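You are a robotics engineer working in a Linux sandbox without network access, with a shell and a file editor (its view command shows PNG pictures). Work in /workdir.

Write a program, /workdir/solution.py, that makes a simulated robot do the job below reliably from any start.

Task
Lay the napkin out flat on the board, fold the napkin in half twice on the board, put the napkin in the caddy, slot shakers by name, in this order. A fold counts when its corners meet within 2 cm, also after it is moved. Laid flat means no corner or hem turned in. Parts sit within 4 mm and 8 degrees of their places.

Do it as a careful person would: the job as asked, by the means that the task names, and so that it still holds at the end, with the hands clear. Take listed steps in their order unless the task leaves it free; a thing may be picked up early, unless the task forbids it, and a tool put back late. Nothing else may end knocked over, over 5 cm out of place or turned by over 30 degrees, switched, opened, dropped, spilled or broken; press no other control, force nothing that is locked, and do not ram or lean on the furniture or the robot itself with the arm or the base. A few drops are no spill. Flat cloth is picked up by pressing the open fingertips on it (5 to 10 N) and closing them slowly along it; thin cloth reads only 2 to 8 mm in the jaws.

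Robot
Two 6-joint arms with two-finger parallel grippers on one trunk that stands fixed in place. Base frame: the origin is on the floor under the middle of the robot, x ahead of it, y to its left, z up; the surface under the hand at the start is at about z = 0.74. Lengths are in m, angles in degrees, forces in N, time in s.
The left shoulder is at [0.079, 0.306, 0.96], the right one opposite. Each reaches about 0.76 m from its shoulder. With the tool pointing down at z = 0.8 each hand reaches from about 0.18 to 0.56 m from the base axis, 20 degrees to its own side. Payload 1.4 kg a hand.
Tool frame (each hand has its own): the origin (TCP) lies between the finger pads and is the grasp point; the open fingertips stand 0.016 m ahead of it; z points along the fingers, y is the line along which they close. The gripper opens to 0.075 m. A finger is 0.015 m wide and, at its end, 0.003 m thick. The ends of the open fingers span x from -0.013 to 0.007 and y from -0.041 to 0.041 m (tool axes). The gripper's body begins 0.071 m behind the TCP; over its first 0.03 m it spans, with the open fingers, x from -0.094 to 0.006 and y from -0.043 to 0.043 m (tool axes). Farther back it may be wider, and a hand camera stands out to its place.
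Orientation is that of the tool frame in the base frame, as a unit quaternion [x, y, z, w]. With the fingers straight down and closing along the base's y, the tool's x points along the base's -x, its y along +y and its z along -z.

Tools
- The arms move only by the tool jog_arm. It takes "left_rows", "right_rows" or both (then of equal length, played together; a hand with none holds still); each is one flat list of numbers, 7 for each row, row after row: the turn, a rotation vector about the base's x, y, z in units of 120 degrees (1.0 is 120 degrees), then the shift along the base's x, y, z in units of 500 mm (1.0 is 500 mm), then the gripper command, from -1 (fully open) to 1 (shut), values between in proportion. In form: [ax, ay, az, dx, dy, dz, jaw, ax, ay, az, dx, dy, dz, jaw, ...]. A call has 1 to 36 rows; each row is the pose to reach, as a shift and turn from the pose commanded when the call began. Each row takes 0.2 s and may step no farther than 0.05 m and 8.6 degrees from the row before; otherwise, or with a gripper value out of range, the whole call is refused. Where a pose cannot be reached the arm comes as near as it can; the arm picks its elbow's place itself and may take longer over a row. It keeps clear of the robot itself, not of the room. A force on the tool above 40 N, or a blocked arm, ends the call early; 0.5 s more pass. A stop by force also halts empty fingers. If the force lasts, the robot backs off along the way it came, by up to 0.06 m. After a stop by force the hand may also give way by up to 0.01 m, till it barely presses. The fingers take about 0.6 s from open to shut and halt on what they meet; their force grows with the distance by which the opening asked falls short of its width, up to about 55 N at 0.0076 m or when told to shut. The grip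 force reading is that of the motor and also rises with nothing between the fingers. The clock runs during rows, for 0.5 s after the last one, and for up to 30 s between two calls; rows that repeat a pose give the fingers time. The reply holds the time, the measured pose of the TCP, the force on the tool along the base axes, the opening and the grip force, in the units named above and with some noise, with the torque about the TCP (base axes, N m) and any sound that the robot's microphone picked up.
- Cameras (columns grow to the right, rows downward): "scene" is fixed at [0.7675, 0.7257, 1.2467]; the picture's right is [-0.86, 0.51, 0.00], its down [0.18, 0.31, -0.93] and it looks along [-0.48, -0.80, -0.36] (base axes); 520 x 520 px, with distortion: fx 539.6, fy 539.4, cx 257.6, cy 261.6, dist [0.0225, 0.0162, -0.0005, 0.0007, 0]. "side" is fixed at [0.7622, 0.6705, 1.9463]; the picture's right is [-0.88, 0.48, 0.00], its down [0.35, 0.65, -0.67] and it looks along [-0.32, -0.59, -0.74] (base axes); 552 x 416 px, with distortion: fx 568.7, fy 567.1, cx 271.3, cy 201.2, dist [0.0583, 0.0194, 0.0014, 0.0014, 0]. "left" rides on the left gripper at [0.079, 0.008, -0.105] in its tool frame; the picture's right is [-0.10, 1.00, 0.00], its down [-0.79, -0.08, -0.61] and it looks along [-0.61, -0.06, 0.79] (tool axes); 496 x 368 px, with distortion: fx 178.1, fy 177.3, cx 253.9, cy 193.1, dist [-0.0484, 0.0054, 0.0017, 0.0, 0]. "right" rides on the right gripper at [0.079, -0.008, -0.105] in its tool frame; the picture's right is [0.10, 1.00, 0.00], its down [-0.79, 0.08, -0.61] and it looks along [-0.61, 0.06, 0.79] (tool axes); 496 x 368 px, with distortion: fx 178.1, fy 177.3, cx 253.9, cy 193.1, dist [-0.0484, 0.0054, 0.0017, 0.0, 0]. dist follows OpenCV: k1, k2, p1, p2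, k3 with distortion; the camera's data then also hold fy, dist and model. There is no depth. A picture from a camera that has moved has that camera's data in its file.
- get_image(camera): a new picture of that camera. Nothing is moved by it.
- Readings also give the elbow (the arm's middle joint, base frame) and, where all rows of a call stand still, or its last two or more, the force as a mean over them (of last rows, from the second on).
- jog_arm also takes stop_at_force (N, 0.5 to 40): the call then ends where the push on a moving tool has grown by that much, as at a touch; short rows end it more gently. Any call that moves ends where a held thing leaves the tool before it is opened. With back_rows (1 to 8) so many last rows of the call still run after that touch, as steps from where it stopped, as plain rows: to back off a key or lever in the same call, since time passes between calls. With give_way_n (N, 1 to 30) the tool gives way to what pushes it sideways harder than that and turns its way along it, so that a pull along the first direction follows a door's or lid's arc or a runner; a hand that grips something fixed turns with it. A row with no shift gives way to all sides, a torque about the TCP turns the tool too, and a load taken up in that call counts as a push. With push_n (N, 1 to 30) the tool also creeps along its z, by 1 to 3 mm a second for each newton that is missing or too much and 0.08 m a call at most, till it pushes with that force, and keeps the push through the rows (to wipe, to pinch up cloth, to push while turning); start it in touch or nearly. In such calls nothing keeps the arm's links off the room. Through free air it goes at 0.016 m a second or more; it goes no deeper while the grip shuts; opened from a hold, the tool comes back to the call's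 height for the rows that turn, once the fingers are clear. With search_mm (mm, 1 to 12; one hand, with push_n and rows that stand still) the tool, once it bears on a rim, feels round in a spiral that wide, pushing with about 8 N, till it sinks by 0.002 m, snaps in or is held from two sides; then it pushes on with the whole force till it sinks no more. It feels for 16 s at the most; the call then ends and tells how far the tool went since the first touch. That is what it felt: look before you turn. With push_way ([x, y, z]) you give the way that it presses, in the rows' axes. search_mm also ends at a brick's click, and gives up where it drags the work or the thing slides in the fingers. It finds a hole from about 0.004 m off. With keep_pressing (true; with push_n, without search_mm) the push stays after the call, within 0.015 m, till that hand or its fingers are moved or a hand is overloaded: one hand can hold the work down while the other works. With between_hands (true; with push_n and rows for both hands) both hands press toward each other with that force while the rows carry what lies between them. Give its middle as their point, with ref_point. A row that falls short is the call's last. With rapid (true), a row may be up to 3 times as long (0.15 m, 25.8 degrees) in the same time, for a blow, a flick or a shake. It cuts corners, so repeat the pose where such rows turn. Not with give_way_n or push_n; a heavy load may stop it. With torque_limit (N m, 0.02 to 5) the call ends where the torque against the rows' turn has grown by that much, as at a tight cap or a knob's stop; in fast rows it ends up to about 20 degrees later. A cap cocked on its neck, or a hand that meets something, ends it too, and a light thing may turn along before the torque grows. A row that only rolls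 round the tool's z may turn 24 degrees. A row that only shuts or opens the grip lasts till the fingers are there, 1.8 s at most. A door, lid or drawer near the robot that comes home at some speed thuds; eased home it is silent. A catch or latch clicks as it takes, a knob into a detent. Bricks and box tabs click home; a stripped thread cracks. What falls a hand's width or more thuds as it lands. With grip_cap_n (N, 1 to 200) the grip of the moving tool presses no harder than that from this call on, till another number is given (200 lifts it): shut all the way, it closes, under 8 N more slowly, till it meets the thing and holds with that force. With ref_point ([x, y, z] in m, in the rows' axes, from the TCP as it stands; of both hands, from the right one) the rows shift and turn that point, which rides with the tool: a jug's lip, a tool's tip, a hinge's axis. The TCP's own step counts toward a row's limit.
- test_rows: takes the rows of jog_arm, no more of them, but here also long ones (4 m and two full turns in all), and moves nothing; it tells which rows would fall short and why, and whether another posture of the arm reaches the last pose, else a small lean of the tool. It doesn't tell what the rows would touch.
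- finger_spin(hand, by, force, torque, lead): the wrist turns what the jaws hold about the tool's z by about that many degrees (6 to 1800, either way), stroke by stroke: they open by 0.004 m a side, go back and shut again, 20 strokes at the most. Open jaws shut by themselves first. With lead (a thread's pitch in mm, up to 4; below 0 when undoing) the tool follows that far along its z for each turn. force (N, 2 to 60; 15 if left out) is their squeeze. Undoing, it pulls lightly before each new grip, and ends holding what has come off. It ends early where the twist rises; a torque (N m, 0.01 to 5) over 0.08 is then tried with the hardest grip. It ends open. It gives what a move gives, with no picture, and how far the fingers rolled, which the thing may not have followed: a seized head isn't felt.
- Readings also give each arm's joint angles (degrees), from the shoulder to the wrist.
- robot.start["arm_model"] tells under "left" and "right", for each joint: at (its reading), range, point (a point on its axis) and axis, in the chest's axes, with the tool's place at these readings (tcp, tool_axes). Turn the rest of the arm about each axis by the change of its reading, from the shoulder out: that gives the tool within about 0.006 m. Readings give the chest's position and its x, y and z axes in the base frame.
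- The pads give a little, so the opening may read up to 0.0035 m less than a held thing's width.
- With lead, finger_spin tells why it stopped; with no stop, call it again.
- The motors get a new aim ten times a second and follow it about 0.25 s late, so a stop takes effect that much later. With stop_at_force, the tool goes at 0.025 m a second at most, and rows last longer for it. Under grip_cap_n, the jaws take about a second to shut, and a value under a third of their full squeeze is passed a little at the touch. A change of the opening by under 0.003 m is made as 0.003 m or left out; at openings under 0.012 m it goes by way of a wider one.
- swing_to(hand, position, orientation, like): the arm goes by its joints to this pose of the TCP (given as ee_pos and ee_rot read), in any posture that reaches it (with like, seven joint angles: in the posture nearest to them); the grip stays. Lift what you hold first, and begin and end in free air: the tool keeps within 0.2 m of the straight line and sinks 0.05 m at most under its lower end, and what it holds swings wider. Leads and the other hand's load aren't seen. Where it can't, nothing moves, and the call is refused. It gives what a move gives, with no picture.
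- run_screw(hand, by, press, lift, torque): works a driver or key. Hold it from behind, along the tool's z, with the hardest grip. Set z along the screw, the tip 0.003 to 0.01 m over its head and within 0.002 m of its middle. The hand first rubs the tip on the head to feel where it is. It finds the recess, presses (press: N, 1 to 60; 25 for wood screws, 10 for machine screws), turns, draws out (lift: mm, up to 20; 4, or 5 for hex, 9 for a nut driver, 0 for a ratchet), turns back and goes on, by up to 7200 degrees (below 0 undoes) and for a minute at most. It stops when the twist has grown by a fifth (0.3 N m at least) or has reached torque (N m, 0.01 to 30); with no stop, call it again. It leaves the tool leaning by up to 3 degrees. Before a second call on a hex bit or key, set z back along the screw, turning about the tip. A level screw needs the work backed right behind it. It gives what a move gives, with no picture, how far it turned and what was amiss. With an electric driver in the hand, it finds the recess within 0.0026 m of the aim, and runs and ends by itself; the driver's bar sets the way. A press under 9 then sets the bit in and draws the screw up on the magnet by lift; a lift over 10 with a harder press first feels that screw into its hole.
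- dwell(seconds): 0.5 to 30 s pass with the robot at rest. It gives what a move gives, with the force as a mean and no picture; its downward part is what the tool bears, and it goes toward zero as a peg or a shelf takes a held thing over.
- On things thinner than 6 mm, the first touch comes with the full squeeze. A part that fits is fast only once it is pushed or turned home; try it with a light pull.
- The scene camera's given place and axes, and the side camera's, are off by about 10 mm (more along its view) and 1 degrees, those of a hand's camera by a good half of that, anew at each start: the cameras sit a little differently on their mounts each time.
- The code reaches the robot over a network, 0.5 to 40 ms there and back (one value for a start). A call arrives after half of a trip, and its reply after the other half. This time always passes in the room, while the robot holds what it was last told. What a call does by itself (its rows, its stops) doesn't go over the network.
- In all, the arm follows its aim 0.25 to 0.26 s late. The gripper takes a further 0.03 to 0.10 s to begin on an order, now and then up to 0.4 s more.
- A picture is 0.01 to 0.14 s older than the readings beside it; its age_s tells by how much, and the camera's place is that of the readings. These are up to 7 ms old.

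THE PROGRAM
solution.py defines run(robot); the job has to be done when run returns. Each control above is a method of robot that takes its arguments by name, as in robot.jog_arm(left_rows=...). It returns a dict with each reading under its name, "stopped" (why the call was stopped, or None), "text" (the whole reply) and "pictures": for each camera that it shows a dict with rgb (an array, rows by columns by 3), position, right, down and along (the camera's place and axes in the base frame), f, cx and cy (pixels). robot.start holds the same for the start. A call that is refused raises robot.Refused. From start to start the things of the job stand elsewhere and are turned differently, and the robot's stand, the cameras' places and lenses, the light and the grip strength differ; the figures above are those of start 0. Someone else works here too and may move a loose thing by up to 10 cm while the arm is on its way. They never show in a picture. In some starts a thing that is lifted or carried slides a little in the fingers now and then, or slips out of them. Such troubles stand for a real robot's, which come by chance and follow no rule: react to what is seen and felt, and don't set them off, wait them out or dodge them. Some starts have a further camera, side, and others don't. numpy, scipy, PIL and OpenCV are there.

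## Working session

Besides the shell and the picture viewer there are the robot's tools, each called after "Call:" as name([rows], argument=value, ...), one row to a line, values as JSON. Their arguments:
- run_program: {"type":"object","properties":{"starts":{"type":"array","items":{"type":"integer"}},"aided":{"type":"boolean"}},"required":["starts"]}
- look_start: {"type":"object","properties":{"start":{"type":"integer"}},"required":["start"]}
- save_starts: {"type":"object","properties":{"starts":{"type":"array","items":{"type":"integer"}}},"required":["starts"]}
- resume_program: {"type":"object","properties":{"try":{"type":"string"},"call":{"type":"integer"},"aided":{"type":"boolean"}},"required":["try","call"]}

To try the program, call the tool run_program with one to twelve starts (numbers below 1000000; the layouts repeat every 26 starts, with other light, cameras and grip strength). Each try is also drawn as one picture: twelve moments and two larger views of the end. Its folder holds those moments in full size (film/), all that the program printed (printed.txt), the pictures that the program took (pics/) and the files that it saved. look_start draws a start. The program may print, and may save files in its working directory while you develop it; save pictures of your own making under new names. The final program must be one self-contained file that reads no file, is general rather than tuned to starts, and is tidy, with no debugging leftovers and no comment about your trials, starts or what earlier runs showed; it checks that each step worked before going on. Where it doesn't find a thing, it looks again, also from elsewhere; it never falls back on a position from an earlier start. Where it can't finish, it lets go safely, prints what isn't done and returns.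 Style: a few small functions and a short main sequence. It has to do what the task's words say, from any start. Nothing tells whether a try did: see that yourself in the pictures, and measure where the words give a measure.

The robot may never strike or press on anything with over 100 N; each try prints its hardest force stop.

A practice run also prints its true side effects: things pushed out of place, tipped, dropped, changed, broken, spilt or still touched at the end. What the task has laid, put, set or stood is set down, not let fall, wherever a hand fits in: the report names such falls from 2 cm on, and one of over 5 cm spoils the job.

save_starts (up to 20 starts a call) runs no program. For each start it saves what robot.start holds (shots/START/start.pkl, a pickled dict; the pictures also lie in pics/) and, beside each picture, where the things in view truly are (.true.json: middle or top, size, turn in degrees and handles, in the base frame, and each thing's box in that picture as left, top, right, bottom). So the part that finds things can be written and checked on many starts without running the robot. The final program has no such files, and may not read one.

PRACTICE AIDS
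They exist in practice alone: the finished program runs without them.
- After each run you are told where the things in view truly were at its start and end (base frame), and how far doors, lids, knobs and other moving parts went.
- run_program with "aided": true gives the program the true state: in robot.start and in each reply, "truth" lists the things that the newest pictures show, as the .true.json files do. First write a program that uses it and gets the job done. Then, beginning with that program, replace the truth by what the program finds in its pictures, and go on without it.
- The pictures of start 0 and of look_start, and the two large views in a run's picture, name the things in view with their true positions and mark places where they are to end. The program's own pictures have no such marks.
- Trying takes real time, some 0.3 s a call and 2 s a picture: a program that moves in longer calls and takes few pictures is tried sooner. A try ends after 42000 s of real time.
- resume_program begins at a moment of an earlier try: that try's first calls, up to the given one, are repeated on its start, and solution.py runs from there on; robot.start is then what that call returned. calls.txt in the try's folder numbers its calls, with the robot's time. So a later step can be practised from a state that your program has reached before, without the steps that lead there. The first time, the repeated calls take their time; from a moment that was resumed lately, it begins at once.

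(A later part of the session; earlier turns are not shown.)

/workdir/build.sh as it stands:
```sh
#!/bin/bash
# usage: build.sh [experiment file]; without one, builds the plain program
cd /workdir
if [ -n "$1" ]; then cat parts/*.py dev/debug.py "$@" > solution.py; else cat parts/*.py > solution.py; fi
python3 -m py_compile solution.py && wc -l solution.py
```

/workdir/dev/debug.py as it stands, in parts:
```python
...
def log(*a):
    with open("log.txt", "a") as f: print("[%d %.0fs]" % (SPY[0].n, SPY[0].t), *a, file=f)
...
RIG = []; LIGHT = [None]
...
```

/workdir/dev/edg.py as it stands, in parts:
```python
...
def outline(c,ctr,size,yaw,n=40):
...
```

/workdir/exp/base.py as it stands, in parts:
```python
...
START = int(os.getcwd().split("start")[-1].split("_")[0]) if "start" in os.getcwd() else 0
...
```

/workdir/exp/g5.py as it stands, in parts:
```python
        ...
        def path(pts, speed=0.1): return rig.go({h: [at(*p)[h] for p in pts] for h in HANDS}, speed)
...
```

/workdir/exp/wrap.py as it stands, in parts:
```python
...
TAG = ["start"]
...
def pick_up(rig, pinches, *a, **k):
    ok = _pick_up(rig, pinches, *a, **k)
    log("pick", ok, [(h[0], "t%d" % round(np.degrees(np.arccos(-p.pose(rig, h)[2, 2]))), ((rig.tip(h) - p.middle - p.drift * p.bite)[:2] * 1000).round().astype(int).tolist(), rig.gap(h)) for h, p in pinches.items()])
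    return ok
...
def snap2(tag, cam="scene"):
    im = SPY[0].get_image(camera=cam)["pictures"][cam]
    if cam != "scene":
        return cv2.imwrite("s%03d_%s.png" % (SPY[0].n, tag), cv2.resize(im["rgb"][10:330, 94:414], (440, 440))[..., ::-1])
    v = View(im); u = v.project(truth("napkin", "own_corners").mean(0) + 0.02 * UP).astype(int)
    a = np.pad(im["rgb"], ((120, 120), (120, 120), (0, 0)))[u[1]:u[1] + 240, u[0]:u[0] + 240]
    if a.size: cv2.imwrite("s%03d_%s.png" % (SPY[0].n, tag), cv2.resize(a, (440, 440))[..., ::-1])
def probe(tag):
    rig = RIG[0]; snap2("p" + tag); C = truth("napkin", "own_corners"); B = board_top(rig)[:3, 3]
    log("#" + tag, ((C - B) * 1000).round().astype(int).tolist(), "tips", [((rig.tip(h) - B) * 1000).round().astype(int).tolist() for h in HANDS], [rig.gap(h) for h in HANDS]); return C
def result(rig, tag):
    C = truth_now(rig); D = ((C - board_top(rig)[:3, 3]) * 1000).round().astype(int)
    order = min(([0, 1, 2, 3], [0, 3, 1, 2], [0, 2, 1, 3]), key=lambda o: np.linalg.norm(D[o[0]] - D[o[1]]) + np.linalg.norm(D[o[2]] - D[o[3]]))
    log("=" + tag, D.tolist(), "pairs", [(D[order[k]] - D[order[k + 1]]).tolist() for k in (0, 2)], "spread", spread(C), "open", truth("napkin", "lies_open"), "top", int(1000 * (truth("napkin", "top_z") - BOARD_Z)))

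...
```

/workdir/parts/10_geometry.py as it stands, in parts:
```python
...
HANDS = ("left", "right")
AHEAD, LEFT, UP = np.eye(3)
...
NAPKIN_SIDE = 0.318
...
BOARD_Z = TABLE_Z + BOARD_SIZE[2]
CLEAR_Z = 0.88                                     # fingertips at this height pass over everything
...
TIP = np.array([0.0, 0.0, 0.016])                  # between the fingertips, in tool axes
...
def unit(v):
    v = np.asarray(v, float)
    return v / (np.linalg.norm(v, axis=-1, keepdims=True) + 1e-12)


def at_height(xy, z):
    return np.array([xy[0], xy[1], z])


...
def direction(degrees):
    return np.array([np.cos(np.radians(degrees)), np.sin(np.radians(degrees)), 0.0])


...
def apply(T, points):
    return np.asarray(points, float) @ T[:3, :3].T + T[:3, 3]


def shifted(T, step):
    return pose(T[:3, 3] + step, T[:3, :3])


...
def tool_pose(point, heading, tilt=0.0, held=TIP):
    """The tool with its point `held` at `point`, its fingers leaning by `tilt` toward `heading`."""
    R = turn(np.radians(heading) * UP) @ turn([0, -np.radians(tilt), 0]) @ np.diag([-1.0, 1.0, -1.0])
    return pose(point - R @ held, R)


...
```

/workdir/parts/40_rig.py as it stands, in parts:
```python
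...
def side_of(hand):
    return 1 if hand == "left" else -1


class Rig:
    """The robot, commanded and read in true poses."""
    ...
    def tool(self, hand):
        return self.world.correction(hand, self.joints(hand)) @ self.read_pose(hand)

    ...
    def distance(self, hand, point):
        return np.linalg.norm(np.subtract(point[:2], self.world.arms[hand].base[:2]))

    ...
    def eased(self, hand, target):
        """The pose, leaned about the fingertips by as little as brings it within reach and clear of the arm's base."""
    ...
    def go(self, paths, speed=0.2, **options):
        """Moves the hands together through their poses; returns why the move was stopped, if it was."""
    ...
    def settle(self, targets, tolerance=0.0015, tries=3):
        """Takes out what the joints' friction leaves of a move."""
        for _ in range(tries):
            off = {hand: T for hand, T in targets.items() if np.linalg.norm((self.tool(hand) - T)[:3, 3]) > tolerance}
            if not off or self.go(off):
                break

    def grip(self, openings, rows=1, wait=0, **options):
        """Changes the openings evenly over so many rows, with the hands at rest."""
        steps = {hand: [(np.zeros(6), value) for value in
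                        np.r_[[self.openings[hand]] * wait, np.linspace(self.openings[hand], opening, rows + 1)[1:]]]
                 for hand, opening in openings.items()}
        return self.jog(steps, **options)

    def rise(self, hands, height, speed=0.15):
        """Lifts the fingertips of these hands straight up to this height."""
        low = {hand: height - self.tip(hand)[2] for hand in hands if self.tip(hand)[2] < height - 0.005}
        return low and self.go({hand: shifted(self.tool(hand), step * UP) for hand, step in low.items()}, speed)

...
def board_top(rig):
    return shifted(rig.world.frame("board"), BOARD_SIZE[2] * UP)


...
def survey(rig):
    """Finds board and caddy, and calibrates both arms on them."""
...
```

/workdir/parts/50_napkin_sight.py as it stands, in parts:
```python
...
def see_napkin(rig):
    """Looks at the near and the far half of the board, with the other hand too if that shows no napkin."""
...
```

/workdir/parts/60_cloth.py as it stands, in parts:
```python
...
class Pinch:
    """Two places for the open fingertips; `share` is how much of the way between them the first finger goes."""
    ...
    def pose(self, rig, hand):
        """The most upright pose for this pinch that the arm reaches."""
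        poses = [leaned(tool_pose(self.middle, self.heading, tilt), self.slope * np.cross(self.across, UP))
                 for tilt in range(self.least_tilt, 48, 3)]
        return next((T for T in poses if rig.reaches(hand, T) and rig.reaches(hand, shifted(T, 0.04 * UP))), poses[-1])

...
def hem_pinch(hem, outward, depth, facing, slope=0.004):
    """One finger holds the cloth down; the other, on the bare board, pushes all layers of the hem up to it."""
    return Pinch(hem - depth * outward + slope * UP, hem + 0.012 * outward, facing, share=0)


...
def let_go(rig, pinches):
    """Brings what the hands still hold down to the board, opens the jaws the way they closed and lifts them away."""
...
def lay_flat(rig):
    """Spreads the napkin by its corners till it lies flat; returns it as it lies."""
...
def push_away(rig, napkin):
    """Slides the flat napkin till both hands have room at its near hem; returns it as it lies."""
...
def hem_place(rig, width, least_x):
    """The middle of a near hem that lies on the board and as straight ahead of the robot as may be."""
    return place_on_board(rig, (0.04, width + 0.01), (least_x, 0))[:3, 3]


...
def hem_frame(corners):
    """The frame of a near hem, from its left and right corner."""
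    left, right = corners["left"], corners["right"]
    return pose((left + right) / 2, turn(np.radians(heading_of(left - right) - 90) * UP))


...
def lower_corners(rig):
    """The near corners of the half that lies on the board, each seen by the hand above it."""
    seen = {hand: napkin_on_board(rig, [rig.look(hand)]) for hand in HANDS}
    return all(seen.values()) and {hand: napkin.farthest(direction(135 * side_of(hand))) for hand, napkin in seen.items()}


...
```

```bash
cd /workdir; cat parts/70_shaker_sight.py parts/80_shakers.py; cat tmp/tab.py tmp/rep.py; cat exp/p4.py
```

```text
# ---------------------------------------------------------------- seeing the shakers

SHAKER_RADIUS, SHAKER_HEIGHT = 0.018, 0.076
CAP_HEIGHTS = TABLE_Z + SHAKER_HEIGHT + np.array([0, 0.01, BOARD_SIZE[2]])      # on the table, the stand, the board
SLOT_FEET = np.array([[0.136, y, 0.006] for y in np.linspace(0.1, -0.1, 5)])    # in the caddy's frame
NAME_TONES = {"cheese": (0.1, 0.6), "chili": (0.45, 0.03), "basil": (-0.25, 0.25), "garlic": (0, 0), "fennel": (-0.17, -0.27)}
NAMES = list(NAME_TONES)


def name_misfits(view, points):
    """How far the colour at these points is from that of each name."""
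    rgb, seen = view.colours(points)
    if seen.mean() < 0.5:
        return np.zeros(len(NAMES))
    return np.linalg.norm(np.array(list(NAME_TONES.values())) - np.median(tones(rgb[seen])[1:], axis=1), axis=1)


def body_misfits(view, top):
    """The same for the side of a standing shaker; a view from straight above counts for nothing."""
    eye = view.place - top
    points = [top + SHAKER_RADIUS * direction(heading_of(eye) + angle) - depth * UP
              for angle in range(-40, 41, 20) for depth in np.linspace(0.024, 0.07, 9)]
    return name_misfits(view, np.array(points)) * np.clip(np.linalg.norm(unit(eye)[:2]) - 0.2, 0, 0.3)


def edge_field(light, step):
    """The direction of edges, as complex numbers of the doubled angle and of a size up to one."""
    slope = [ndimage.gaussian_filter(light, 0.0008 / step, order=order) / step for order in ((1, 0), (0, 1))]
    slope = slope[0] + 1j * slope[1]
    return slope ** 2 / (np.abs(slope) ** 2 + 30 ** 2)


def match_edges(field, pattern):
    pattern = pattern / np.abs(pattern).sum()
    return cv2.filter2D(field.real, -1, pattern.real) + cv2.filter2D(field.imag, -1, pattern.imag)


def cap_scores(view, grid, z):
    """How much each place looks like a cap: up to one for its seven holes, and up to one for its rim."""
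    rgb, seen = grid.picture(view, z)
    light = np.log(rgb.mean(-1) + 8)
    spoke = Grid((0, 0), (0.04, 0.04), grid.step).xy @ [1, 1j]
    rim = match_edges(edge_field(light, grid.step), np.exp(2j * np.angle(spoke) - ((np.abs(spoke) - 0.0155) / 0.0014) ** 2))
    dots = ndimage.gaussian_filter(light, 0.0022 / grid.step) - ndimage.gaussian_filter(light, 0.0008 / grid.step)
    face, holes = np.abs(spoke) < 0.0125, 0
    for angle in range(0, 60, 6):
        places = np.r_[0, 0.0084 * np.exp(1j * np.radians(angle + np.arange(0, 360, 60)))]
        pattern = np.exp(-(np.abs(spoke[..., None] - places) / 0.0021) ** 2).sum(-1)
        pattern = face * (pattern - pattern[face].mean())
        holes = np.maximum(holes, cv2.filter2D(dots, -1, pattern / np.linalg.norm(pattern)))
    return seen * (rim + holes / np.sqrt(cv2.filter2D(dots ** 2, -1, 1.0 * face) + 1e-3))


def cap_near(view, top, least=0.85):
    """The cap that a view shows close to this point, taken to be at the point's height."""
    grid = Grid(top, (0.1, 0.1), 0.0005)
    score = cap_scores(view, grid, top[2]) * (np.linalg.norm(grid.xy - top[:2], axis=-1) < 0.025)
    return at_height(grid.peak(score), top[2]) if score.max() > least else None


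def caps_around(views, middle):
    """The rough places of all caps that these views show around a point."""
    grid, z, tops = Grid(middle, (0.6, 0.5), 0.001), CAP_HEIGHTS[1], []
    score = np.max([cap_scores(view, grid, z) for view in views], axis=0)
    while score.max() > 1.05:
        tops.append(at_height(grid.peak(score), z))
        score[np.linalg.norm(grid.xy - tops[-1][:2], axis=-1) < 0.03] = 0
    return tops


def cap_by_parallax(views, near):
    """The exact place of a cap from two views: its height is the one at which both agree."""
    tops = [cap_near(view, near) for view in views]
    if any(top is None for top in tops):
        return None
    first, second = (top + np.outer(CAP_HEIGHTS - top[2], (top - view.place) / (top - view.place)[2])
                     for top, view in zip(tops, views))
    apart = np.linalg.norm(first - second, axis=1)
    return cap_near(views[1], second[apart.argmin()]) if apart.min() < 0.006 else None


def slot_top(rig, foot):
    return apply(rig.world.frame("caddy"), foot + SHAKER_HEIGHT * UP)


def look_at_slots(rig):
    middle = apply(rig.world.frame("caddy"), SLOT_FEET[2] + 0.04 * UP)
    hand = rig.nearer(middle)
    rig.openings[hand] = 0.0
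    return [rig.look_at(hand, middle + y * LEFT, 0.94, rig.bearing(hand, middle) / 2) for y in (0.04, -0.04)]


def read_labels(rig):
    """The foot of each name's slot, in the caddy's frame."""
    views, label = look_at_slots(rig), np.array([[x, y, 0.024] for x in (-0.042, -0.037, -0.032) for y in np.linspace(-0.018, 0.018, 13)])
    misfits = np.array([sum(name_misfits(view, apply(rig.world.frame("caddy"), foot + label)) for view in views) for foot in SLOT_FEET])
    if not misfits.any(1).all():
        raise Unfinished("the labels of the slots cannot be read")
    return {NAMES[name]: SLOT_FEET[slot] for slot, name in zip(*linear_sum_assignment(misfits))}


def unslotted(rig, slots):
    """The names whose shakers are not seen standing in their slots."""
    views = look_at_slots(rig)

    def is_slotted(name, top):
        caps = [cap_near(view, top, 1.0) for view in views]
        return any(cap is not None and np.linalg.norm(cap - top) < 0.008 for cap in caps) and \
            NAMES[sum(body_misfits(view, top) for view in views).argmin()] == name
    return [name for name, foot in slots.items() if not is_slotted(name, slot_top(rig, foot))]


def search_views(rig):
    """Pairs of views of one part of the table after another, first of the part beside the board."""
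    board, caddy = board_top(rig)[:3, 3], rig.world.frame("caddy")[:3, 3]
    away = unit((board - caddy) * LEFT)
    for middle in (board + 0.32 * away, board, board + 0.5 * away, caddy, caddy - 0.25 * away):
        hand = rig.nearer(middle)
        rig.openings[hand] = 0.0
        points = [at_height(middle + x * AHEAD, 0.8) for x in (-0.13, 0.1)]
        yield middle, [rig.look_at(hand, point, 0.98, rig.bearing(hand, point) / 2) for point in points]


# ---------------------------------------------------------------- handling the shakers

GRIP_DEPTH = 0.012                                 # how far below its top a shaker is held
CARRY_Z = 0.9


def grip_poses(rig, hand, top, tilt, offsets):
    """Those poses for holding a standing shaker that the hand can take; `offsets` turn it from facing straight out."""
    poses = (tool_pose(top - GRIP_DEPTH * UP, rig.bearing(hand, top) + offset, tilt, held=np.zeros(3)) for offset in offsets)
    return [T for T in poses if all(rig.reaches(hand, shifted(T, z * UP)) for z in (0.04, 0)) and rig.allows(hand, T)]


def least_tilt(rig, hand, tops, most=54):
    """The least tilt with which the hand can hold a shaker at all these places; close to its base it leans inward."""
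    distances = [rig.distance(hand, top) for top in tops]
    if min(distances) < 0.215:
        tilts, offsets = range(0, -31, -6), (0, 105, -105)
    else:
        tilts, offsets = range(3 * max(int((max(distances) - 0.52) / 0.012), 0), most + 1, 3), (0,)
    return next((tilt for tilt in tilts if all(grip_poses(rig, hand, top, tilt, offsets) for top in tops)), None)


def roomiest_grip(rig, hand, top, tilt, neighbours):
    """The pose for holding a shaker that keeps the fingers off its neighbours, or None."""
    def room(T):
        fingers = apply(T, [[-0.004, -0.032, 0], [-0.004, 0.032, 0]])
        return min([0.036] + [np.linalg.norm((finger - beside)[:2]) for finger in fingers for beside in neighbours])
    return max(grip_poses(rig, hand, top, tilt, sorted(range(-105, 106, 15), key=abs)), key=room, default=None)


def holds_shaker(rig, hand):
    return 0.03 < rig.gap(hand) < 0.04


def clamp(rig, hand, target):
    """Lowers the open hand to this pose and shuts it; returns whether it holds a shaker."""
    if not rig.go({hand: target}, 0.08):
        rig.settle({hand: target}, 0.001)
        rig.grip({hand: 0.0}, grip_cap_n=30)
        rig.grip({hand: 0.0}, rows=3)
    return holds_shaker(rig, hand)


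def release(rig, hand):
    rig.loads.pop(hand, None)
    rig.grip({hand: 2 * SHAKER_RADIUS + 0.008})
    rig.grip({hand: 2 * SHAKER_RADIUS + 0.008}, rows=2)
    rig.rise([hand], CLEAR_Z, 0.08)


def note_load(rig, hand, top, axis):
    """Notes where the held shaker is in the hand; the jaws have centred it between them."""
    top, axis = apply(np.linalg.inv(rig.tool(hand)), top) * [1, 0, 1], unit(axis @ rig.tool(hand)[:3, :3] * [1, 0, 1])
    ring = [SHAKER_RADIUS * (np.cos(a) * LEFT + np.sin(a) * np.cross(axis, LEFT)) for a in np.arange(8) * np.pi / 4]
    rig.loads[hand] = np.r_[top - SHAKER_HEIGHT * axis + ring, top + ring]


def take_standing(rig, hand, top, tilt, neighbours):
    """Looks closely at a standing shaker and grips it; returns its name, or None if it is not in the hand."""
    target = roomiest_grip(rig, hand, top, tilt, neighbours)
    above = shifted(target, 0.055 * UP)
    aside = 0.08 * above[:3, 1] * np.sign(above[:3, 1] @ (AHEAD / 2 - top))
    rig.openings[hand] = 0.058
    rig.travel({hand: shifted(above, aside + 0.02 * UP)})
    views = [rig.look(hand)]
    rig.go({hand: above})
    views.append(rig.look(hand))
    found = cap_by_parallax(views, top)
    if found is None:
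        return None
    name = NAMES[sum(body_misfits(view, found) for view in views).argmin()]
    found += (rig.tool(hand) - views[1].tool)[:3, 3]
    rig.go({hand: shifted(target, found - top + 0.035 * UP)}, 0.1)
    if not clamp(rig, hand, shifted(target, found - top)):
        release(rig, hand)
        return None
    note_load(rig, hand, found, UP)
    return name


def held_foot(rig, hand, tool):
    return apply(tool, rig.loads[hand][:8].mean(0))


def set_down(rig, hand, target, height):
    """Carries the held shaker to this pose but for a little height; returns whether it is still in the hand."""
    rig.travel({hand: shifted(target, (height + 0.02) * UP)}, CARRY_Z)
    rig.go({hand: shifted(target, height * UP)}, 0.08)
    return holds_shaker(rig, hand)


def stand_on_board(rig, hand, target):
    if set_down(rig, hand, target, 0.008):
        rig.grip({hand: 0.0}, rows=7, **pressing(3))
    release(rig, hand)


def insert(rig, hand, target, foot):
    """Brings the held shaker over its slot by sight and lowers it in; returns whether it is seated."""
    def height():
        return held_foot(rig, hand, rig.tool(hand))[2] - TABLE_Z - foot[2]

    for _ in range(3):
        if not set_down(rig, hand, target, 0.036):
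            return False
        for _ in range(4):
            seen = held_foot(rig, hand, rig.look(hand).tool)
            miss = apply(rig.world.frame("caddy"), foot + 0.033 * UP) - seen
            aligned(rig, hand, miss)
            if np.linalg.norm(miss * [1, 1, 0.3]) < 0.001:
                break
            rig.go({hand: shifted(rig.tool(hand), miss)}, 0.05)
        rig.grip({hand: 0.0}, rows=15, **pressing(4))
        pressed(rig, hand, height())
        if height() > 0.012:
            rig.grip({hand: 0.0}, rows=15, search_mm=5, **pressing(8))
            pressed(rig, hand, height())
        if height() < 0.012:
            return True
    return False


def relay_top(rig):
    """The place on the board where one hand leaves a shaker for the other."""
    return onto_board(rig, (0.38, 0), 0.06) + SHAKER_HEIGHT * UP


def move_shaker(rig, name, top, neighbours, slots):
    """Takes a standing shaker to its slot, or to the board if no hand reaches both; returns where it is left."""
    goal, most = slot_top(rig, slots[name]), 27 if neighbours else 54
    plans = [(hand, least_tilt(rig, hand, [top, place], most))
             for place in (goal, relay_top(rig)) for hand in sorted(HANDS, key=lambda hand: rig.distance(hand, goal if place is goal else top))]
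    plans.append((rig.nearer(top), least_tilt(rig, rig.nearer(top), [top, relay_top(rig)])))
    hand, tilt = next((plan for plan in plans if plan[1] is not None), (None, None))
    name = hand and take_standing(rig, hand, top, tilt, neighbours)
    taken(rig, hand, tilt, name)
    if not name:
        return None
    goal = slot_top(rig, slots[name])
    target = roomiest_grip(rig, hand, goal, tilt, [goal + 0.05 * LEFT, goal - 0.05 * LEFT])
    if target is not None and insert(rig, hand, target, slots[name]):
        release(rig, hand)
        return name, None
    stand_on_board(rig, hand, roomiest_grip(rig, hand, relay_top(rig), tilt, neighbours))
    return name, relay_top(rig)


def find_standing(rig):
    """The name and top of the nearest shaker that stands outside the slots, and the tops around it."""
    for middle, views in search_views(rig):
        tops = [top for top in caps_around(views, middle) if min(np.linalg.norm(top - slot_top(rig, foot)) for foot in SLOT_FEET) > 0.025]
        if tops:
            tops.sort(key=lambda top: rig.distance(rig.nearer(middle), top))
            return NAMES[sum(body_misfits(view, tops[0]) for view in views).argmin()], tops[0], tops[1:]
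    return None


def slot_shakers(rig):
    slots = read_labels(rig)
    missing = set(NAMES)
    for _ in range(9):
        found = find_standing(rig)
        if not found:
            break
        moved = move_shaker(rig, *found, slots)
        if moved and moved[1] is not None:
            moved = move_shaker(rig, *moved, [], slots)
        if moved and moved[1] is None:
            missing.discard(moved[0])
        if not missing:
            break
    missing = unslotted(rig, slots)
    if missing:
        raise Unfinished("not in their slots: " + ", ".join(missing))
import sys,glob,re,numpy as np,ast
# usage: tab.py run tags : corner offsets from C2 (lower left) / pairs
run=sys.argv[1]; tags=sys.argv[2].split(',')
for d in sorted(glob.glob('/workdir/runs/%s_*'%run),key=lambda d:int(d.split('start')[-1])):
    L=open(d+'/log.txt').read().split('\n'); s=d.split('start')[-1]
    V=[l.split(' V ')[1] for l in L if ' V ' in l]; out=[s,re.sub(r"[' ]","",V[0]) if V else '']
    out.append('gaps '+' '.join('/'.join(re.findall(r'\], (0\.\d+)\)',l)) for l in L if '] pick' in l))
    print(' '.join(out)); out=[]
    for t in tags:
      for l in L:
        m=re.search(r'[=#]%s (\[\[.*?\]\])'%t,l)
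        if m:
            C=np.array(ast.literal_eval(m.group(1))); f=lambda v:'(%s)'%','.join(map(str,v))
            if np.linalg.norm(C[0]-C[1])>200 and np.linalg.norm(C[3]-C[2])>200: out.append('%s R%s L%s'%(t,f(C[3]-C[0]),f(C[2]-C[1])))
            else: o=(C[1]+C[2])//2*[1,1,0]; out.append('%s A%s B%s low%s S%d'%(t,f(C[0]-o),f(C[3]-o),f(C[2]-C[1]),max(np.linalg.norm(a-b) for a in C for b in C)))
    print('    '+' | '.join(out))
import sys,glob,cv2,numpy as np,re
# usage: rep.py run 'logregex' 'pat,pat' width rows_per_start(last n pictures) [starts]
run,rx,pats,w=sys.argv[1],sys.argv[2],sys.argv[3],int(sys.argv[4]); per=int(sys.argv[5]) if len(sys.argv)>5 else 1
ds=sorted((d for r in run.split(',') for d in glob.glob('/workdir/runs/%s_*'%r)),key=lambda d:(d.split('/')[-1][:3],int(d.split('start')[-1])))
if len(sys.argv)>6: ds=[d for d in ds if d.split('start')[-1] in sys.argv[6].split(',')]
rows=[]
for d in ds:
    s=d.split('start')[-1]
    if rx:
        for l in open(d+'/log.txt'):
            if re.search(rx,l): print(s,re.sub(r', ',',',l.rstrip().split('] ',1)[-1])[:210])
    ims=[]
    for p in pats.split(',') if pats else []:
        fs=sorted(glob.glob(d+'/s[0-9]*_'+p+'.png')); im=cv2.imread(fs[-1]) if fs else np.zeros((w,w,3),np.uint8)
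        im=cv2.resize(im,(w,w),interpolation=cv2.INTER_AREA); cv2.putText(im,s+' '+p,(3,12),0,0.42,(0,255,255),1); ims.append(im)
    if ims: rows.append(np.hstack(ims))
if rows:
    while len(rows)%per: rows.append(rows[0]*0)
    cv2.imwrite('/workdir/tmp/m.png',np.vstack([np.hstack(rows[i:i+per]) for i in range(0,len(rows),per)]))
def experiment(robot):
    PAR.update(h=(0.008, 0.014, 0.02)[START % 3])
    rig = Rig(robot); survey(rig); RIG[:] = [rig]
    n = lay_flat(rig); log("FLAT", PAR["h"])
    n = push_away(rig, n); fold(rig, n, NAPKIN_SIDE); n = see_napkin(rig); result(rig, "strip")
    n = turn_strip(rig, n); result(rig, "turned"); fold(rig, n, NAPKIN_SIDE / 2); n = see_napkin(rig); result(rig, "square")
    draw_into_caddy(rig, n); TAG[0] = "shakers"
    c = compartment(rig)[:3, 3]; h = rig.nearer(c); rig.openings[h] = 0.0
    note(rig, "caddy", [rig.look_at(h, c, 0.98, rig.bearing(h, c) / 2)], None, c); result(rig, "caddy")
    log("CADDY", ((truth("napkin", "own_corners") - compartment(rig)[:3, 3]) * 1000).round().astype(int).tolist())
    stage(rig, "shakers", slot_shakers); log("END", [(k[:3], (in_caddy(t["centre"]) * 1000).round().astype(int).tolist(), t["tilt"]) for k, t in shaker_truth(rig).items()])
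```

```bash
cd /workdir; python3 tmp/rep.py 094 '=strip|=turned|=square|#placed' '' 100 | cut -c1-190; ls runs/094_start2 | tr '\n' ' '
```

```text
2 #placed [[-162,-173,1],[-144,142,1],[-118,133,5],[-141,-158,20]] tips [[-129,123,19],[-142,-158,19]] [0.0021,0.0019]
2 =strip [[-162,-174,1],[-144,142,1],[-158,137,2],[-160,-163,2]] pairs [[-2,-11,-1],[14,5,-1]] spread 316 open 0.52 top 18
2 =turned [[-199,-97,1],[3,89,1],[-28,79,1],[-120,-41,1]] pairs [[-79,-56,0],[31,10,0]] spread 275 open 0.45 top 30
2 =square [[-199,-97,1],[3,89,1],[-28,79,1],[-120,-41,1]] pairs [[-79,-56,0],[31,10,0]] spread 275 open 0.45 top 30
5 #placed [[-93,-174,1],[-52,142,1],[-37,120,16],[-62,-180,21]] tips [[-38,120,19],[-58,-168,20]] [0.0017,0.0022]
5 =strip [[-95,-174,1],[-50,141,1],[-66,129,2],[-76,-178,7]] pairs [[-19,4,-6],[16,12,-1]] spread 320 open 0.51 top 17
5 =turned [[-92,-15,1],[217,-29,-21],[209,-14,-4],[-78,-22,7]] pairs [[-14,7,-6],[8,-15,-17]] spread 310 open 0.49 top 16
5 #placed [[-12,-62,14],[-40,-48,3],[-28,-52,2],[-12,-65,27]] tips [[-11,-68,19],[-20,-204,20]] [0.0028,0.003]
5 =square [[-31,-48,3],[-39,-41,1],[-26,-46,1],[-36,-53,23]] pairs [[-5,-2,2],[-3,12,-22]] spread 25 open 0.26 top 24
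7 #placed [[-104,-184,1],[-119,135,1],[-101,114,11],[-85,-165,13]] tips [[-101,115,14],[-85,-164,14]] [0.0019,0.0021]
7 =strip [[-111,-188,1],[-118,131,1],[-118,126,2],[-98,-177,2]] pairs [[-13,-11,-1],[0,5,-1]] spread 319 open 0.52 top 15
7 =turned [[-111,91,1],[202,38,-5],[200,42,-4],[-101,78,2]] pairs [[-10,13,-1],[2,-4,-1]] spread 317 open 0.5 top 18
7 #placed [[-39,-17,11],[-71,-13,5],[-46,-11,6],[-37,-23,32]] tips [[-37,-22,15],[-4,-149,14]] [0.0025,0.0029]
7 =square [[-96,-66,1],[-71,-15,6],[-46,-13,7],[-80,-76,13]] pairs [[-16,10,-12],[-25,-2,-1]] spread 73 open 0.28 top 23
9 #placed [[-130,-192,1],[-127,122,1],[-107,102,5],[-112,-172,9]] tips [[-107,104,8],[-111,-174,7]] [0.0018,0.0021]
9 =strip [[-135,-195,1],[-129,124,1],[-124,122,2],[-127,-181,6]] pairs [[-8,-14,-5],[-5,2,-1]] spread 319 open 0.51 top 14
9 =turned [[-121,-2,1],[165,-39,1],[163,-31,1],[-105,-12,7]] pairs [[-16,10,-6],[2,-8,0]] spread 288 open 0.5 top 22
9 #placed [[-52,-55,4],[-92,-60,19],[-81,-65,4],[-50,-62,16]] tips [[-49,-64,8],[2,-189,9]] [0.0027,0.0021]
9 =square [[-65,-71,25],[-125,-71,2],[-110,-67,3],[-43,-63,9]] pairs [[-22,-8,16],[-15,-4,-1]] spread 82 open 0.24 top 36
10 #placed [[-107,-187,1],[-131,128,1],[-107,112,11],[-84,-167,12]] tips [[-108,113,14],[-87,-165,13]] [0.0016,0.0016]
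10 =strip [[-107,-187,1],[-131,128,1],[-136,122,11],[-93,-178,2]] pairs [[-14,-9,-1],[5,6,-10]] spread 316 open 0.53 top 14
10 =turned [[-101,192,1],[148,184,1],[141,193,1],[-94,177,2]] pairs [[-7,15,-1],[7,-9,0]] spread 249 open 0.47 top 30
10 #placed [[-70,153,15],[-112,119,1],[-82,143,1],[-58,143,28]] tips [[-58,145,16],[38,60,11]] [0.0023,0.0023]
10 =square [[-65,118,9],[-104,108,1],[-78,133,1],[-53,122,18]] pairs [[-12,-4,-9],[-26,-25,0]] spread 55 open 0.24 top 34
12 #placed [[-154,-157,1],[-174,157,1],[-148,128,5],[-132,-139,7]] tips [[-149,130,7],[-134,-136,8]] [0.0016,0.0017]
12 =strip [[-155,-157,1],[-174,157,1],[-158,138,2],[-139,-147,2]] pairs [[-16,-10,-1],[-16,19,-1]] spread 314 open 0.49 top 23
12 =turned [[-131,191,1],[180,128,1],[157,124,2],[-122,179,2]] pairs [[-9,12,-1],[23,4,-1]] spread 317 open 0.47 top 30
12 #placed [[-129,103,10],[-186,83,1],[-163,112,6],[-125,93,18]] tips [[-123,93,13],[-87,-9,9]] [0.0025,0.0023]
12 =square [[-145,106,5],[-188,82,1],[-166,112,6],[-138,95,12]] pairs [[-7,11,-7],[-22,-30,-5]] spread 52 open 0.22 top 34
13 #placed [[-122,-163,1],[-145,153,1],[-124,136,12],[-104,-145,12]] tips [[-122,137,15],[-105,-144,14]] [0.0014,0.0014]
13 =strip [[-121,-163,1],[-145,153,1],[-149,150,1],[-112,-152,2]] pairs [[-9,-11,-1],[4,3,0]] spread 317 open 0.53 top 14
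13 =turned [[-136,185,1],[151,170,1],[145,182,1],[-128,174,2]] pairs [[-8,11,-1],[6,-12,0]] spread 287 open 0.5 top 23
13 #placed [[-53,166,16],[-116,125,1],[-80,176,7],[-53,149,30]] tips [[-52,162,17],[-41,32,14]] [0.0029,0.0018]
13 =square [[-95,148,1],[-115,123,1],[-81,175,6],[-91,134,15]] pairs [[-14,-27,-5],[-24,-11,-14]] spread 62 open 0.27 top 28
14 =strip [[174,-175,3],[164,141,1],[-154,137,1],[-127,-165,1]] pairs [[301,-10,2],[318,4,0]] spread 452 open 0.98 top 10
14 =turned [[69,-235,-21],[178,-177,1],[194,-8,0],[-105,-36,1]] pairs [[-109,-58,-22],[299,28,-1]] spread 316 open 0.56 top 26
14 #placed [[-68,-219,-18],[-106,-129,3],[-37,-32,4],[-9,-38,21]] tips [[-11,-51,19],[-34,-186,20]] [0.0027,0.0027]
14 =square [[-67,-218,-18],[-106,-128,3],[-37,-32,1],[-54,-33,5]] pairs [[39,-90,-21],[17,1,-4]] spread 190 open 0.29 top 47
21 #placed [[-44,-150,1],[-45,166,1],[-23,149,5],[-23,-132,7]] tips [[-24,146,8],[-25,-131,8]] [0.0016,0.0018]
21 =strip [[-44,-150,1],[-47,166,1],[-49,165,4],[-31,-139,2]] pairs [[-13,-11,-1],[2,1,-3]] spread 316 open 0.52 top 15
21 =turned [[-56,161,1],[254,125,-21],[254,130,-21],[-45,150,2]] pairs [[-11,11,-1],[0,-5,0]] spread 313 open 0.51 top 14
21 #placed [[33,84,5],[-16,74,7],[1,92,6],[34,72,18]] tips [[36,78,7],[48,-49,9]] [0.0023,0.0026]
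21 =square [[8,43,4],[-24,47,4],[-2,79,8],[1,20,11]] pairs [[7,23,-7],[-22,-32,-4]] spread 59 open 0.27 top 26
calls.pkl calls.txt cp017.pkl cp030.pkl cp041.pkl cp054.pkl cp067.pkl cp080.pkl cp081.pkl cp084.pkl cp085.pkl cp088.pkl cp089.pkl cp101.pkl cp112.pkl cp124.pkl cp136.pkl cp148.pkl cp160.pkl cp166.pkl cp183.pkl cp203.pkl cp222.pkl cp254.pkl cp273.pkl cp296.pkl cp314.pkl cp341.pkl cp352.pkl cp368.pkl cp384.pkl film film.png k017_start.pkl k030_draw_corner.pkl k041_draw_corner.pkl k054_draw_corner.pkl k067_draw_corner.pkl k080_fold.pkl k081_fold.pkl k084_fold.pkl k085_fold.pkl k088_fold.pkl k089_fold.pkl k101_fold.pkl k112_slide.pkl k124_slide.pkl k136_slide.pkl k148_slide.pkl k160_slide.pkl k166_fold.pkl k183_caddy.pkl log.txt pics printed.txt s017_start.png s030_draw_corner.png s041_draw_corner.png s054_draw_corner.png s067_draw_corner.png s080_fold.png s081_fold.png s082_pstep.png s084_fold.png s085_fold.png s086_pstep.png s088_fold.png s089_fold.png s090_pstep.png s095_pplaced.png s101_fold.png s112_slide.png s124_slide.png s136_slide.png s148_slide.png s160_slide.png s166_fold.png s178_pcarried.png s183_caddy.png s235_pressed.png s322_pressed.png s397_pressed.png s399_pressed.png solution.py v183.pkl v186.pkl v188.pkl v190.pkl v192.pkl v194.pkl v196.pkl v213.pkl v215.pkl v226.pkl v228.pkl v230.pkl v232.pkl v241.pkl v243.pkl v245.pkl v247.pkl v264.pkl v266.pkl v285.pkl v287.pkl v289.pkl v291.pkl v305.pkl v307.pkl v318.pkl v320.pkl v328.pkl v330.pkl v332.pkl v334.pkl v350.pkl v352.pkl v355.pkl v357.pkl v359.pkl v361.pkl v378.pkl v380.pkl v388.pkl v390.pkl v392.pkl v394.pkl v405.pkl v407.pkl v409.pkl v411.pkl v413.pkl v415.pkl v417.pkl v419.pkl v421.pkl v423.pkl v425.pkl v427.pkl 
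```

```bash
cd /workdir; cat > exp/f1.py <<'EOF'
def first_pinch(rig, hand, corner, hem, V):
    side = side_of(hand); kind, d, inset = V.get(hand[0], ("diag", 0.027, 0) if hand == "left" else ("ridge", 0.045, 0.012))
    if kind == "diag": return hem_pinch(corner, hem[:3, :3] @ direction(180 - 45 * side + inset * side), d, 45 * side, 0)
    if kind == "ridge":
        m = corner + inset * (hem[:3, :3] @ direction(-45 * side)); a = hem[:3, :3] @ direction(45 * side)
        return Pinch(m - d / 2 * a, m + d / 2 * a, -45 * side)
def fold1(rig, napkin, V):
    TAG[0] = "fold1"
    corners = {"left": napkin.corners[1], "right": napkin.corners[2]}
    hem = hem_frame(corners); width = NAPKIN_SIDE
    pinches = {hand: first_pinch(rig, hand, corner, hem, V) for hand, corner in corners.items()}
    if pick_up(rig, pinches):
        grips = {}; probe("lifted")
        for hand, pinch in pinches.items():
            held = pinch.middle + pinch.drift * pinch.bite
            inset = (held - corners[hand]) @ hem[:3, :3] * [1, 1, 0]
            R = hem[:3, :3].T @ rig.tool(hand)[:3, :3]
            grips[hand] = pose(inset - R @ TIP, R)
        place = hem_place(rig, width, 0.32) + [0.01, 0.015, 0]
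        paths = {hand: [shifted(rig.tool(hand), [0.04, 0, 0.15])] + [shifted(T, place + [x, side_of(hand) * width / 2, z - (apply(T, TIP)[0] - 0.019) * (z > 0.2)])
                 for x, z in [(-0.09, 0.335), (-0.065, 0.3), (0.005, 0.255), (0.13, 0.14), (0.11, 0.125)]] for hand, T in grips.items()}
        rig.go(paths, 0.1)
        for steps in ([(0.07, 0.105), (0.035, 0.07)], [(0.015, 0.035), (0, V.get("h1", 0.014))]):
            below = lower_corners(rig); hem = hem_frame(below)
            log("below", [((below[h] - board_top(rig)[:3, 3])[:2] * 1000).round() for h in HANDS], "place", ((place - board_top(rig)[:3, 3]) * 1000).round()); 
            paths = {hand: [pose(below[hand], hem[:3, :3]) @ shifted(T, [x - 0.006, 0.005 * side_of(hand), z]) for x, z in steps] for hand, T in grips.items()}
            rig.go(paths, 0.06)
        rig.settle({hand: path[-1] for hand, path in paths.items()}); probe("placed")
    let_go(rig, pinches)
EOF
cat > exp/p7.py <<'EOF'
def fold_middle(rig, strip, V):
    C = strip.corners; bite = V.get("bite", 0.06)
    near, far = (C[1] + C[2]) / 2, (C[0] + C[3]) / 2; along = unit(C[1] - C[2]); inward = np.cross(along, UP)
    centre = near + V.get("f", 0.5) * ((far - near) @ inward) * inward
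    hand = min(HANDS, key=lambda hand: max(rig.distance(hand, centre + y * along) for y in (0.06, -0.14)))
    pinch = Pinch(centre - bite / 2 * along, centre + bite / 2 * along, 0)
    if pick_up(rig, {hand: pinch}):
        snap2("held", hand); probe("held"); L = NAPKIN_SIDE / 2 - bite / 2
        P = lambda y, z: tool_pose(centre + y * along + z * UP, pinch.heading)
        if V.get("low"):
            rig.go({hand: [P(0, 0.06), P(0, L - 0.01)]}, 0.1); probe("top"); steps = [(-0.04, L - 0.01), (-0.1, L - 0.04), (-0.15, 0.04), (-0.165, 0.02)]
        else:
            rig.go({hand: [P(0, 0.08), P(0.01, L + 0.03), P(0.07, L + 0.035)]}, 0.1); probe("top"); steps = [(0.045, L - 0.005), (-0.025, L - 0.05), (-0.1, 0.025), (-0.13, 0.018)]
        rig.go({hand: [P(y, z) for y, z in steps]}, V.get("speed", 0.1)); probe("down"); snap2("down", hand)
    rig.grip({hand: 0.03}, rows=3); rig.rise([hand], CLEAR_Z, 0.1)
def fold_flip(rig, strip, V):
    C = strip.corners; along = unit(C[1] - C[2]); inward = np.cross(along, UP); hand = "right"; h = V.get("h", 0.012)
    if "yaw" in V:
        m = C[2] + V["inset"] * unit(along + inward); a = unit(inward - along); pinch = Pinch(m - 0.0225 * a, m + 0.0225 * a, 45); a = m
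        offset = V["inset"] * unit(inward - along)
    else:
        start = strip.outline[np.linalg.norm(strip.outline - (C[2] + V["f"] * (C[3] - C[2])), axis=1).argmin()]
        pinch = hem_pinch(start, np.cross(unit(C[3] - C[2]), UP), V["d"], 0, 0.003); a = at_height(pinch.first, BOARD_Z)
        offset = (np.linalg.norm(start - C[2]) - 0.006) * inward - (V["d"] + 0.012) * along
    if pick_up(rig, {hand: pinch}):
        snap2("held", hand); probe("held"); end = C[1]
        def P(t):
            b = end + offset; mid, L = (a + b) / 2, (b - a) / 2
            return tool_pose(mid - L * np.cos(t) + (h + V.get("k", 0.95) * np.linalg.norm(L) * np.sin(t)) * UP, pinch.heading + V.get("yaw", 0) * np.clip(t / np.pi * 2 - 0.5, 0, 1))
        rig.go({hand: [P(t) for t in np.radians([20, 45, 70, 90])]}, 0.1); probe("top")
        rig.go({hand: [P(t) for t in np.radians([105, 120, 140, 165, 180])]}, 0.1); rig.settle({hand: rig.eased(hand, P(np.pi))}, 0.002)
        probe("down"); snap2("down", hand)
    rig.grip({hand: 0.05}, rows=4); rig.rise([hand], CLEAR_Z, 0.1)
LR = ("ridge", 0.045, 0.012)
VARIANTS = [dict(bite=0.06), dict(bite=0.045, l=LR), dict(bite=0.075), dict(f=0.35, l=LR), dict(f=0.65), dict(low=1, l=LR), dict(bite=0.075, f=0.4, speed=0.2), dict(f=0.2, l=LR),
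            dict(flip=1, yaw=90, inset=0.012), dict(flip=1, yaw=-90, inset=0.012, l=LR), dict(flip=1, yaw=0, inset=0.015), dict(flip=1, d=0.036, f=0.35, k=1.0, h=0.02, l=LR)]
def experiment(robot):
    V = VARIANTS[(START // 26 - 1) % len(VARIANTS)]; log("V", V); CAP[0] = 200
    rig = Rig(robot); survey(rig); RIG[:] = [rig]
    n = lay_flat(rig); log("FLAT"); CAP[0] = 300
    n = push_away(rig, n); fold1(rig, n, V); TAG[0] = "strip"; n = see_napkin(rig); result(rig, "strip")
    TAG[0] = "fold2"; (fold_flip if V.get("flip") else fold_middle)(rig, n, V); TAG[0] = "square"; n = see_napkin(rig); result(rig, "square")
EOF
./build.sh exp/base.py exp/wrap.py exp/f1.py exp/p7.py; python3 -c "print([2+26*k for k in range(25,37)])"
```

```text
1583 solution.py
[652, 678, 704, 730, 756, 782, 808, 834, 860, 886, 912, 938]
```

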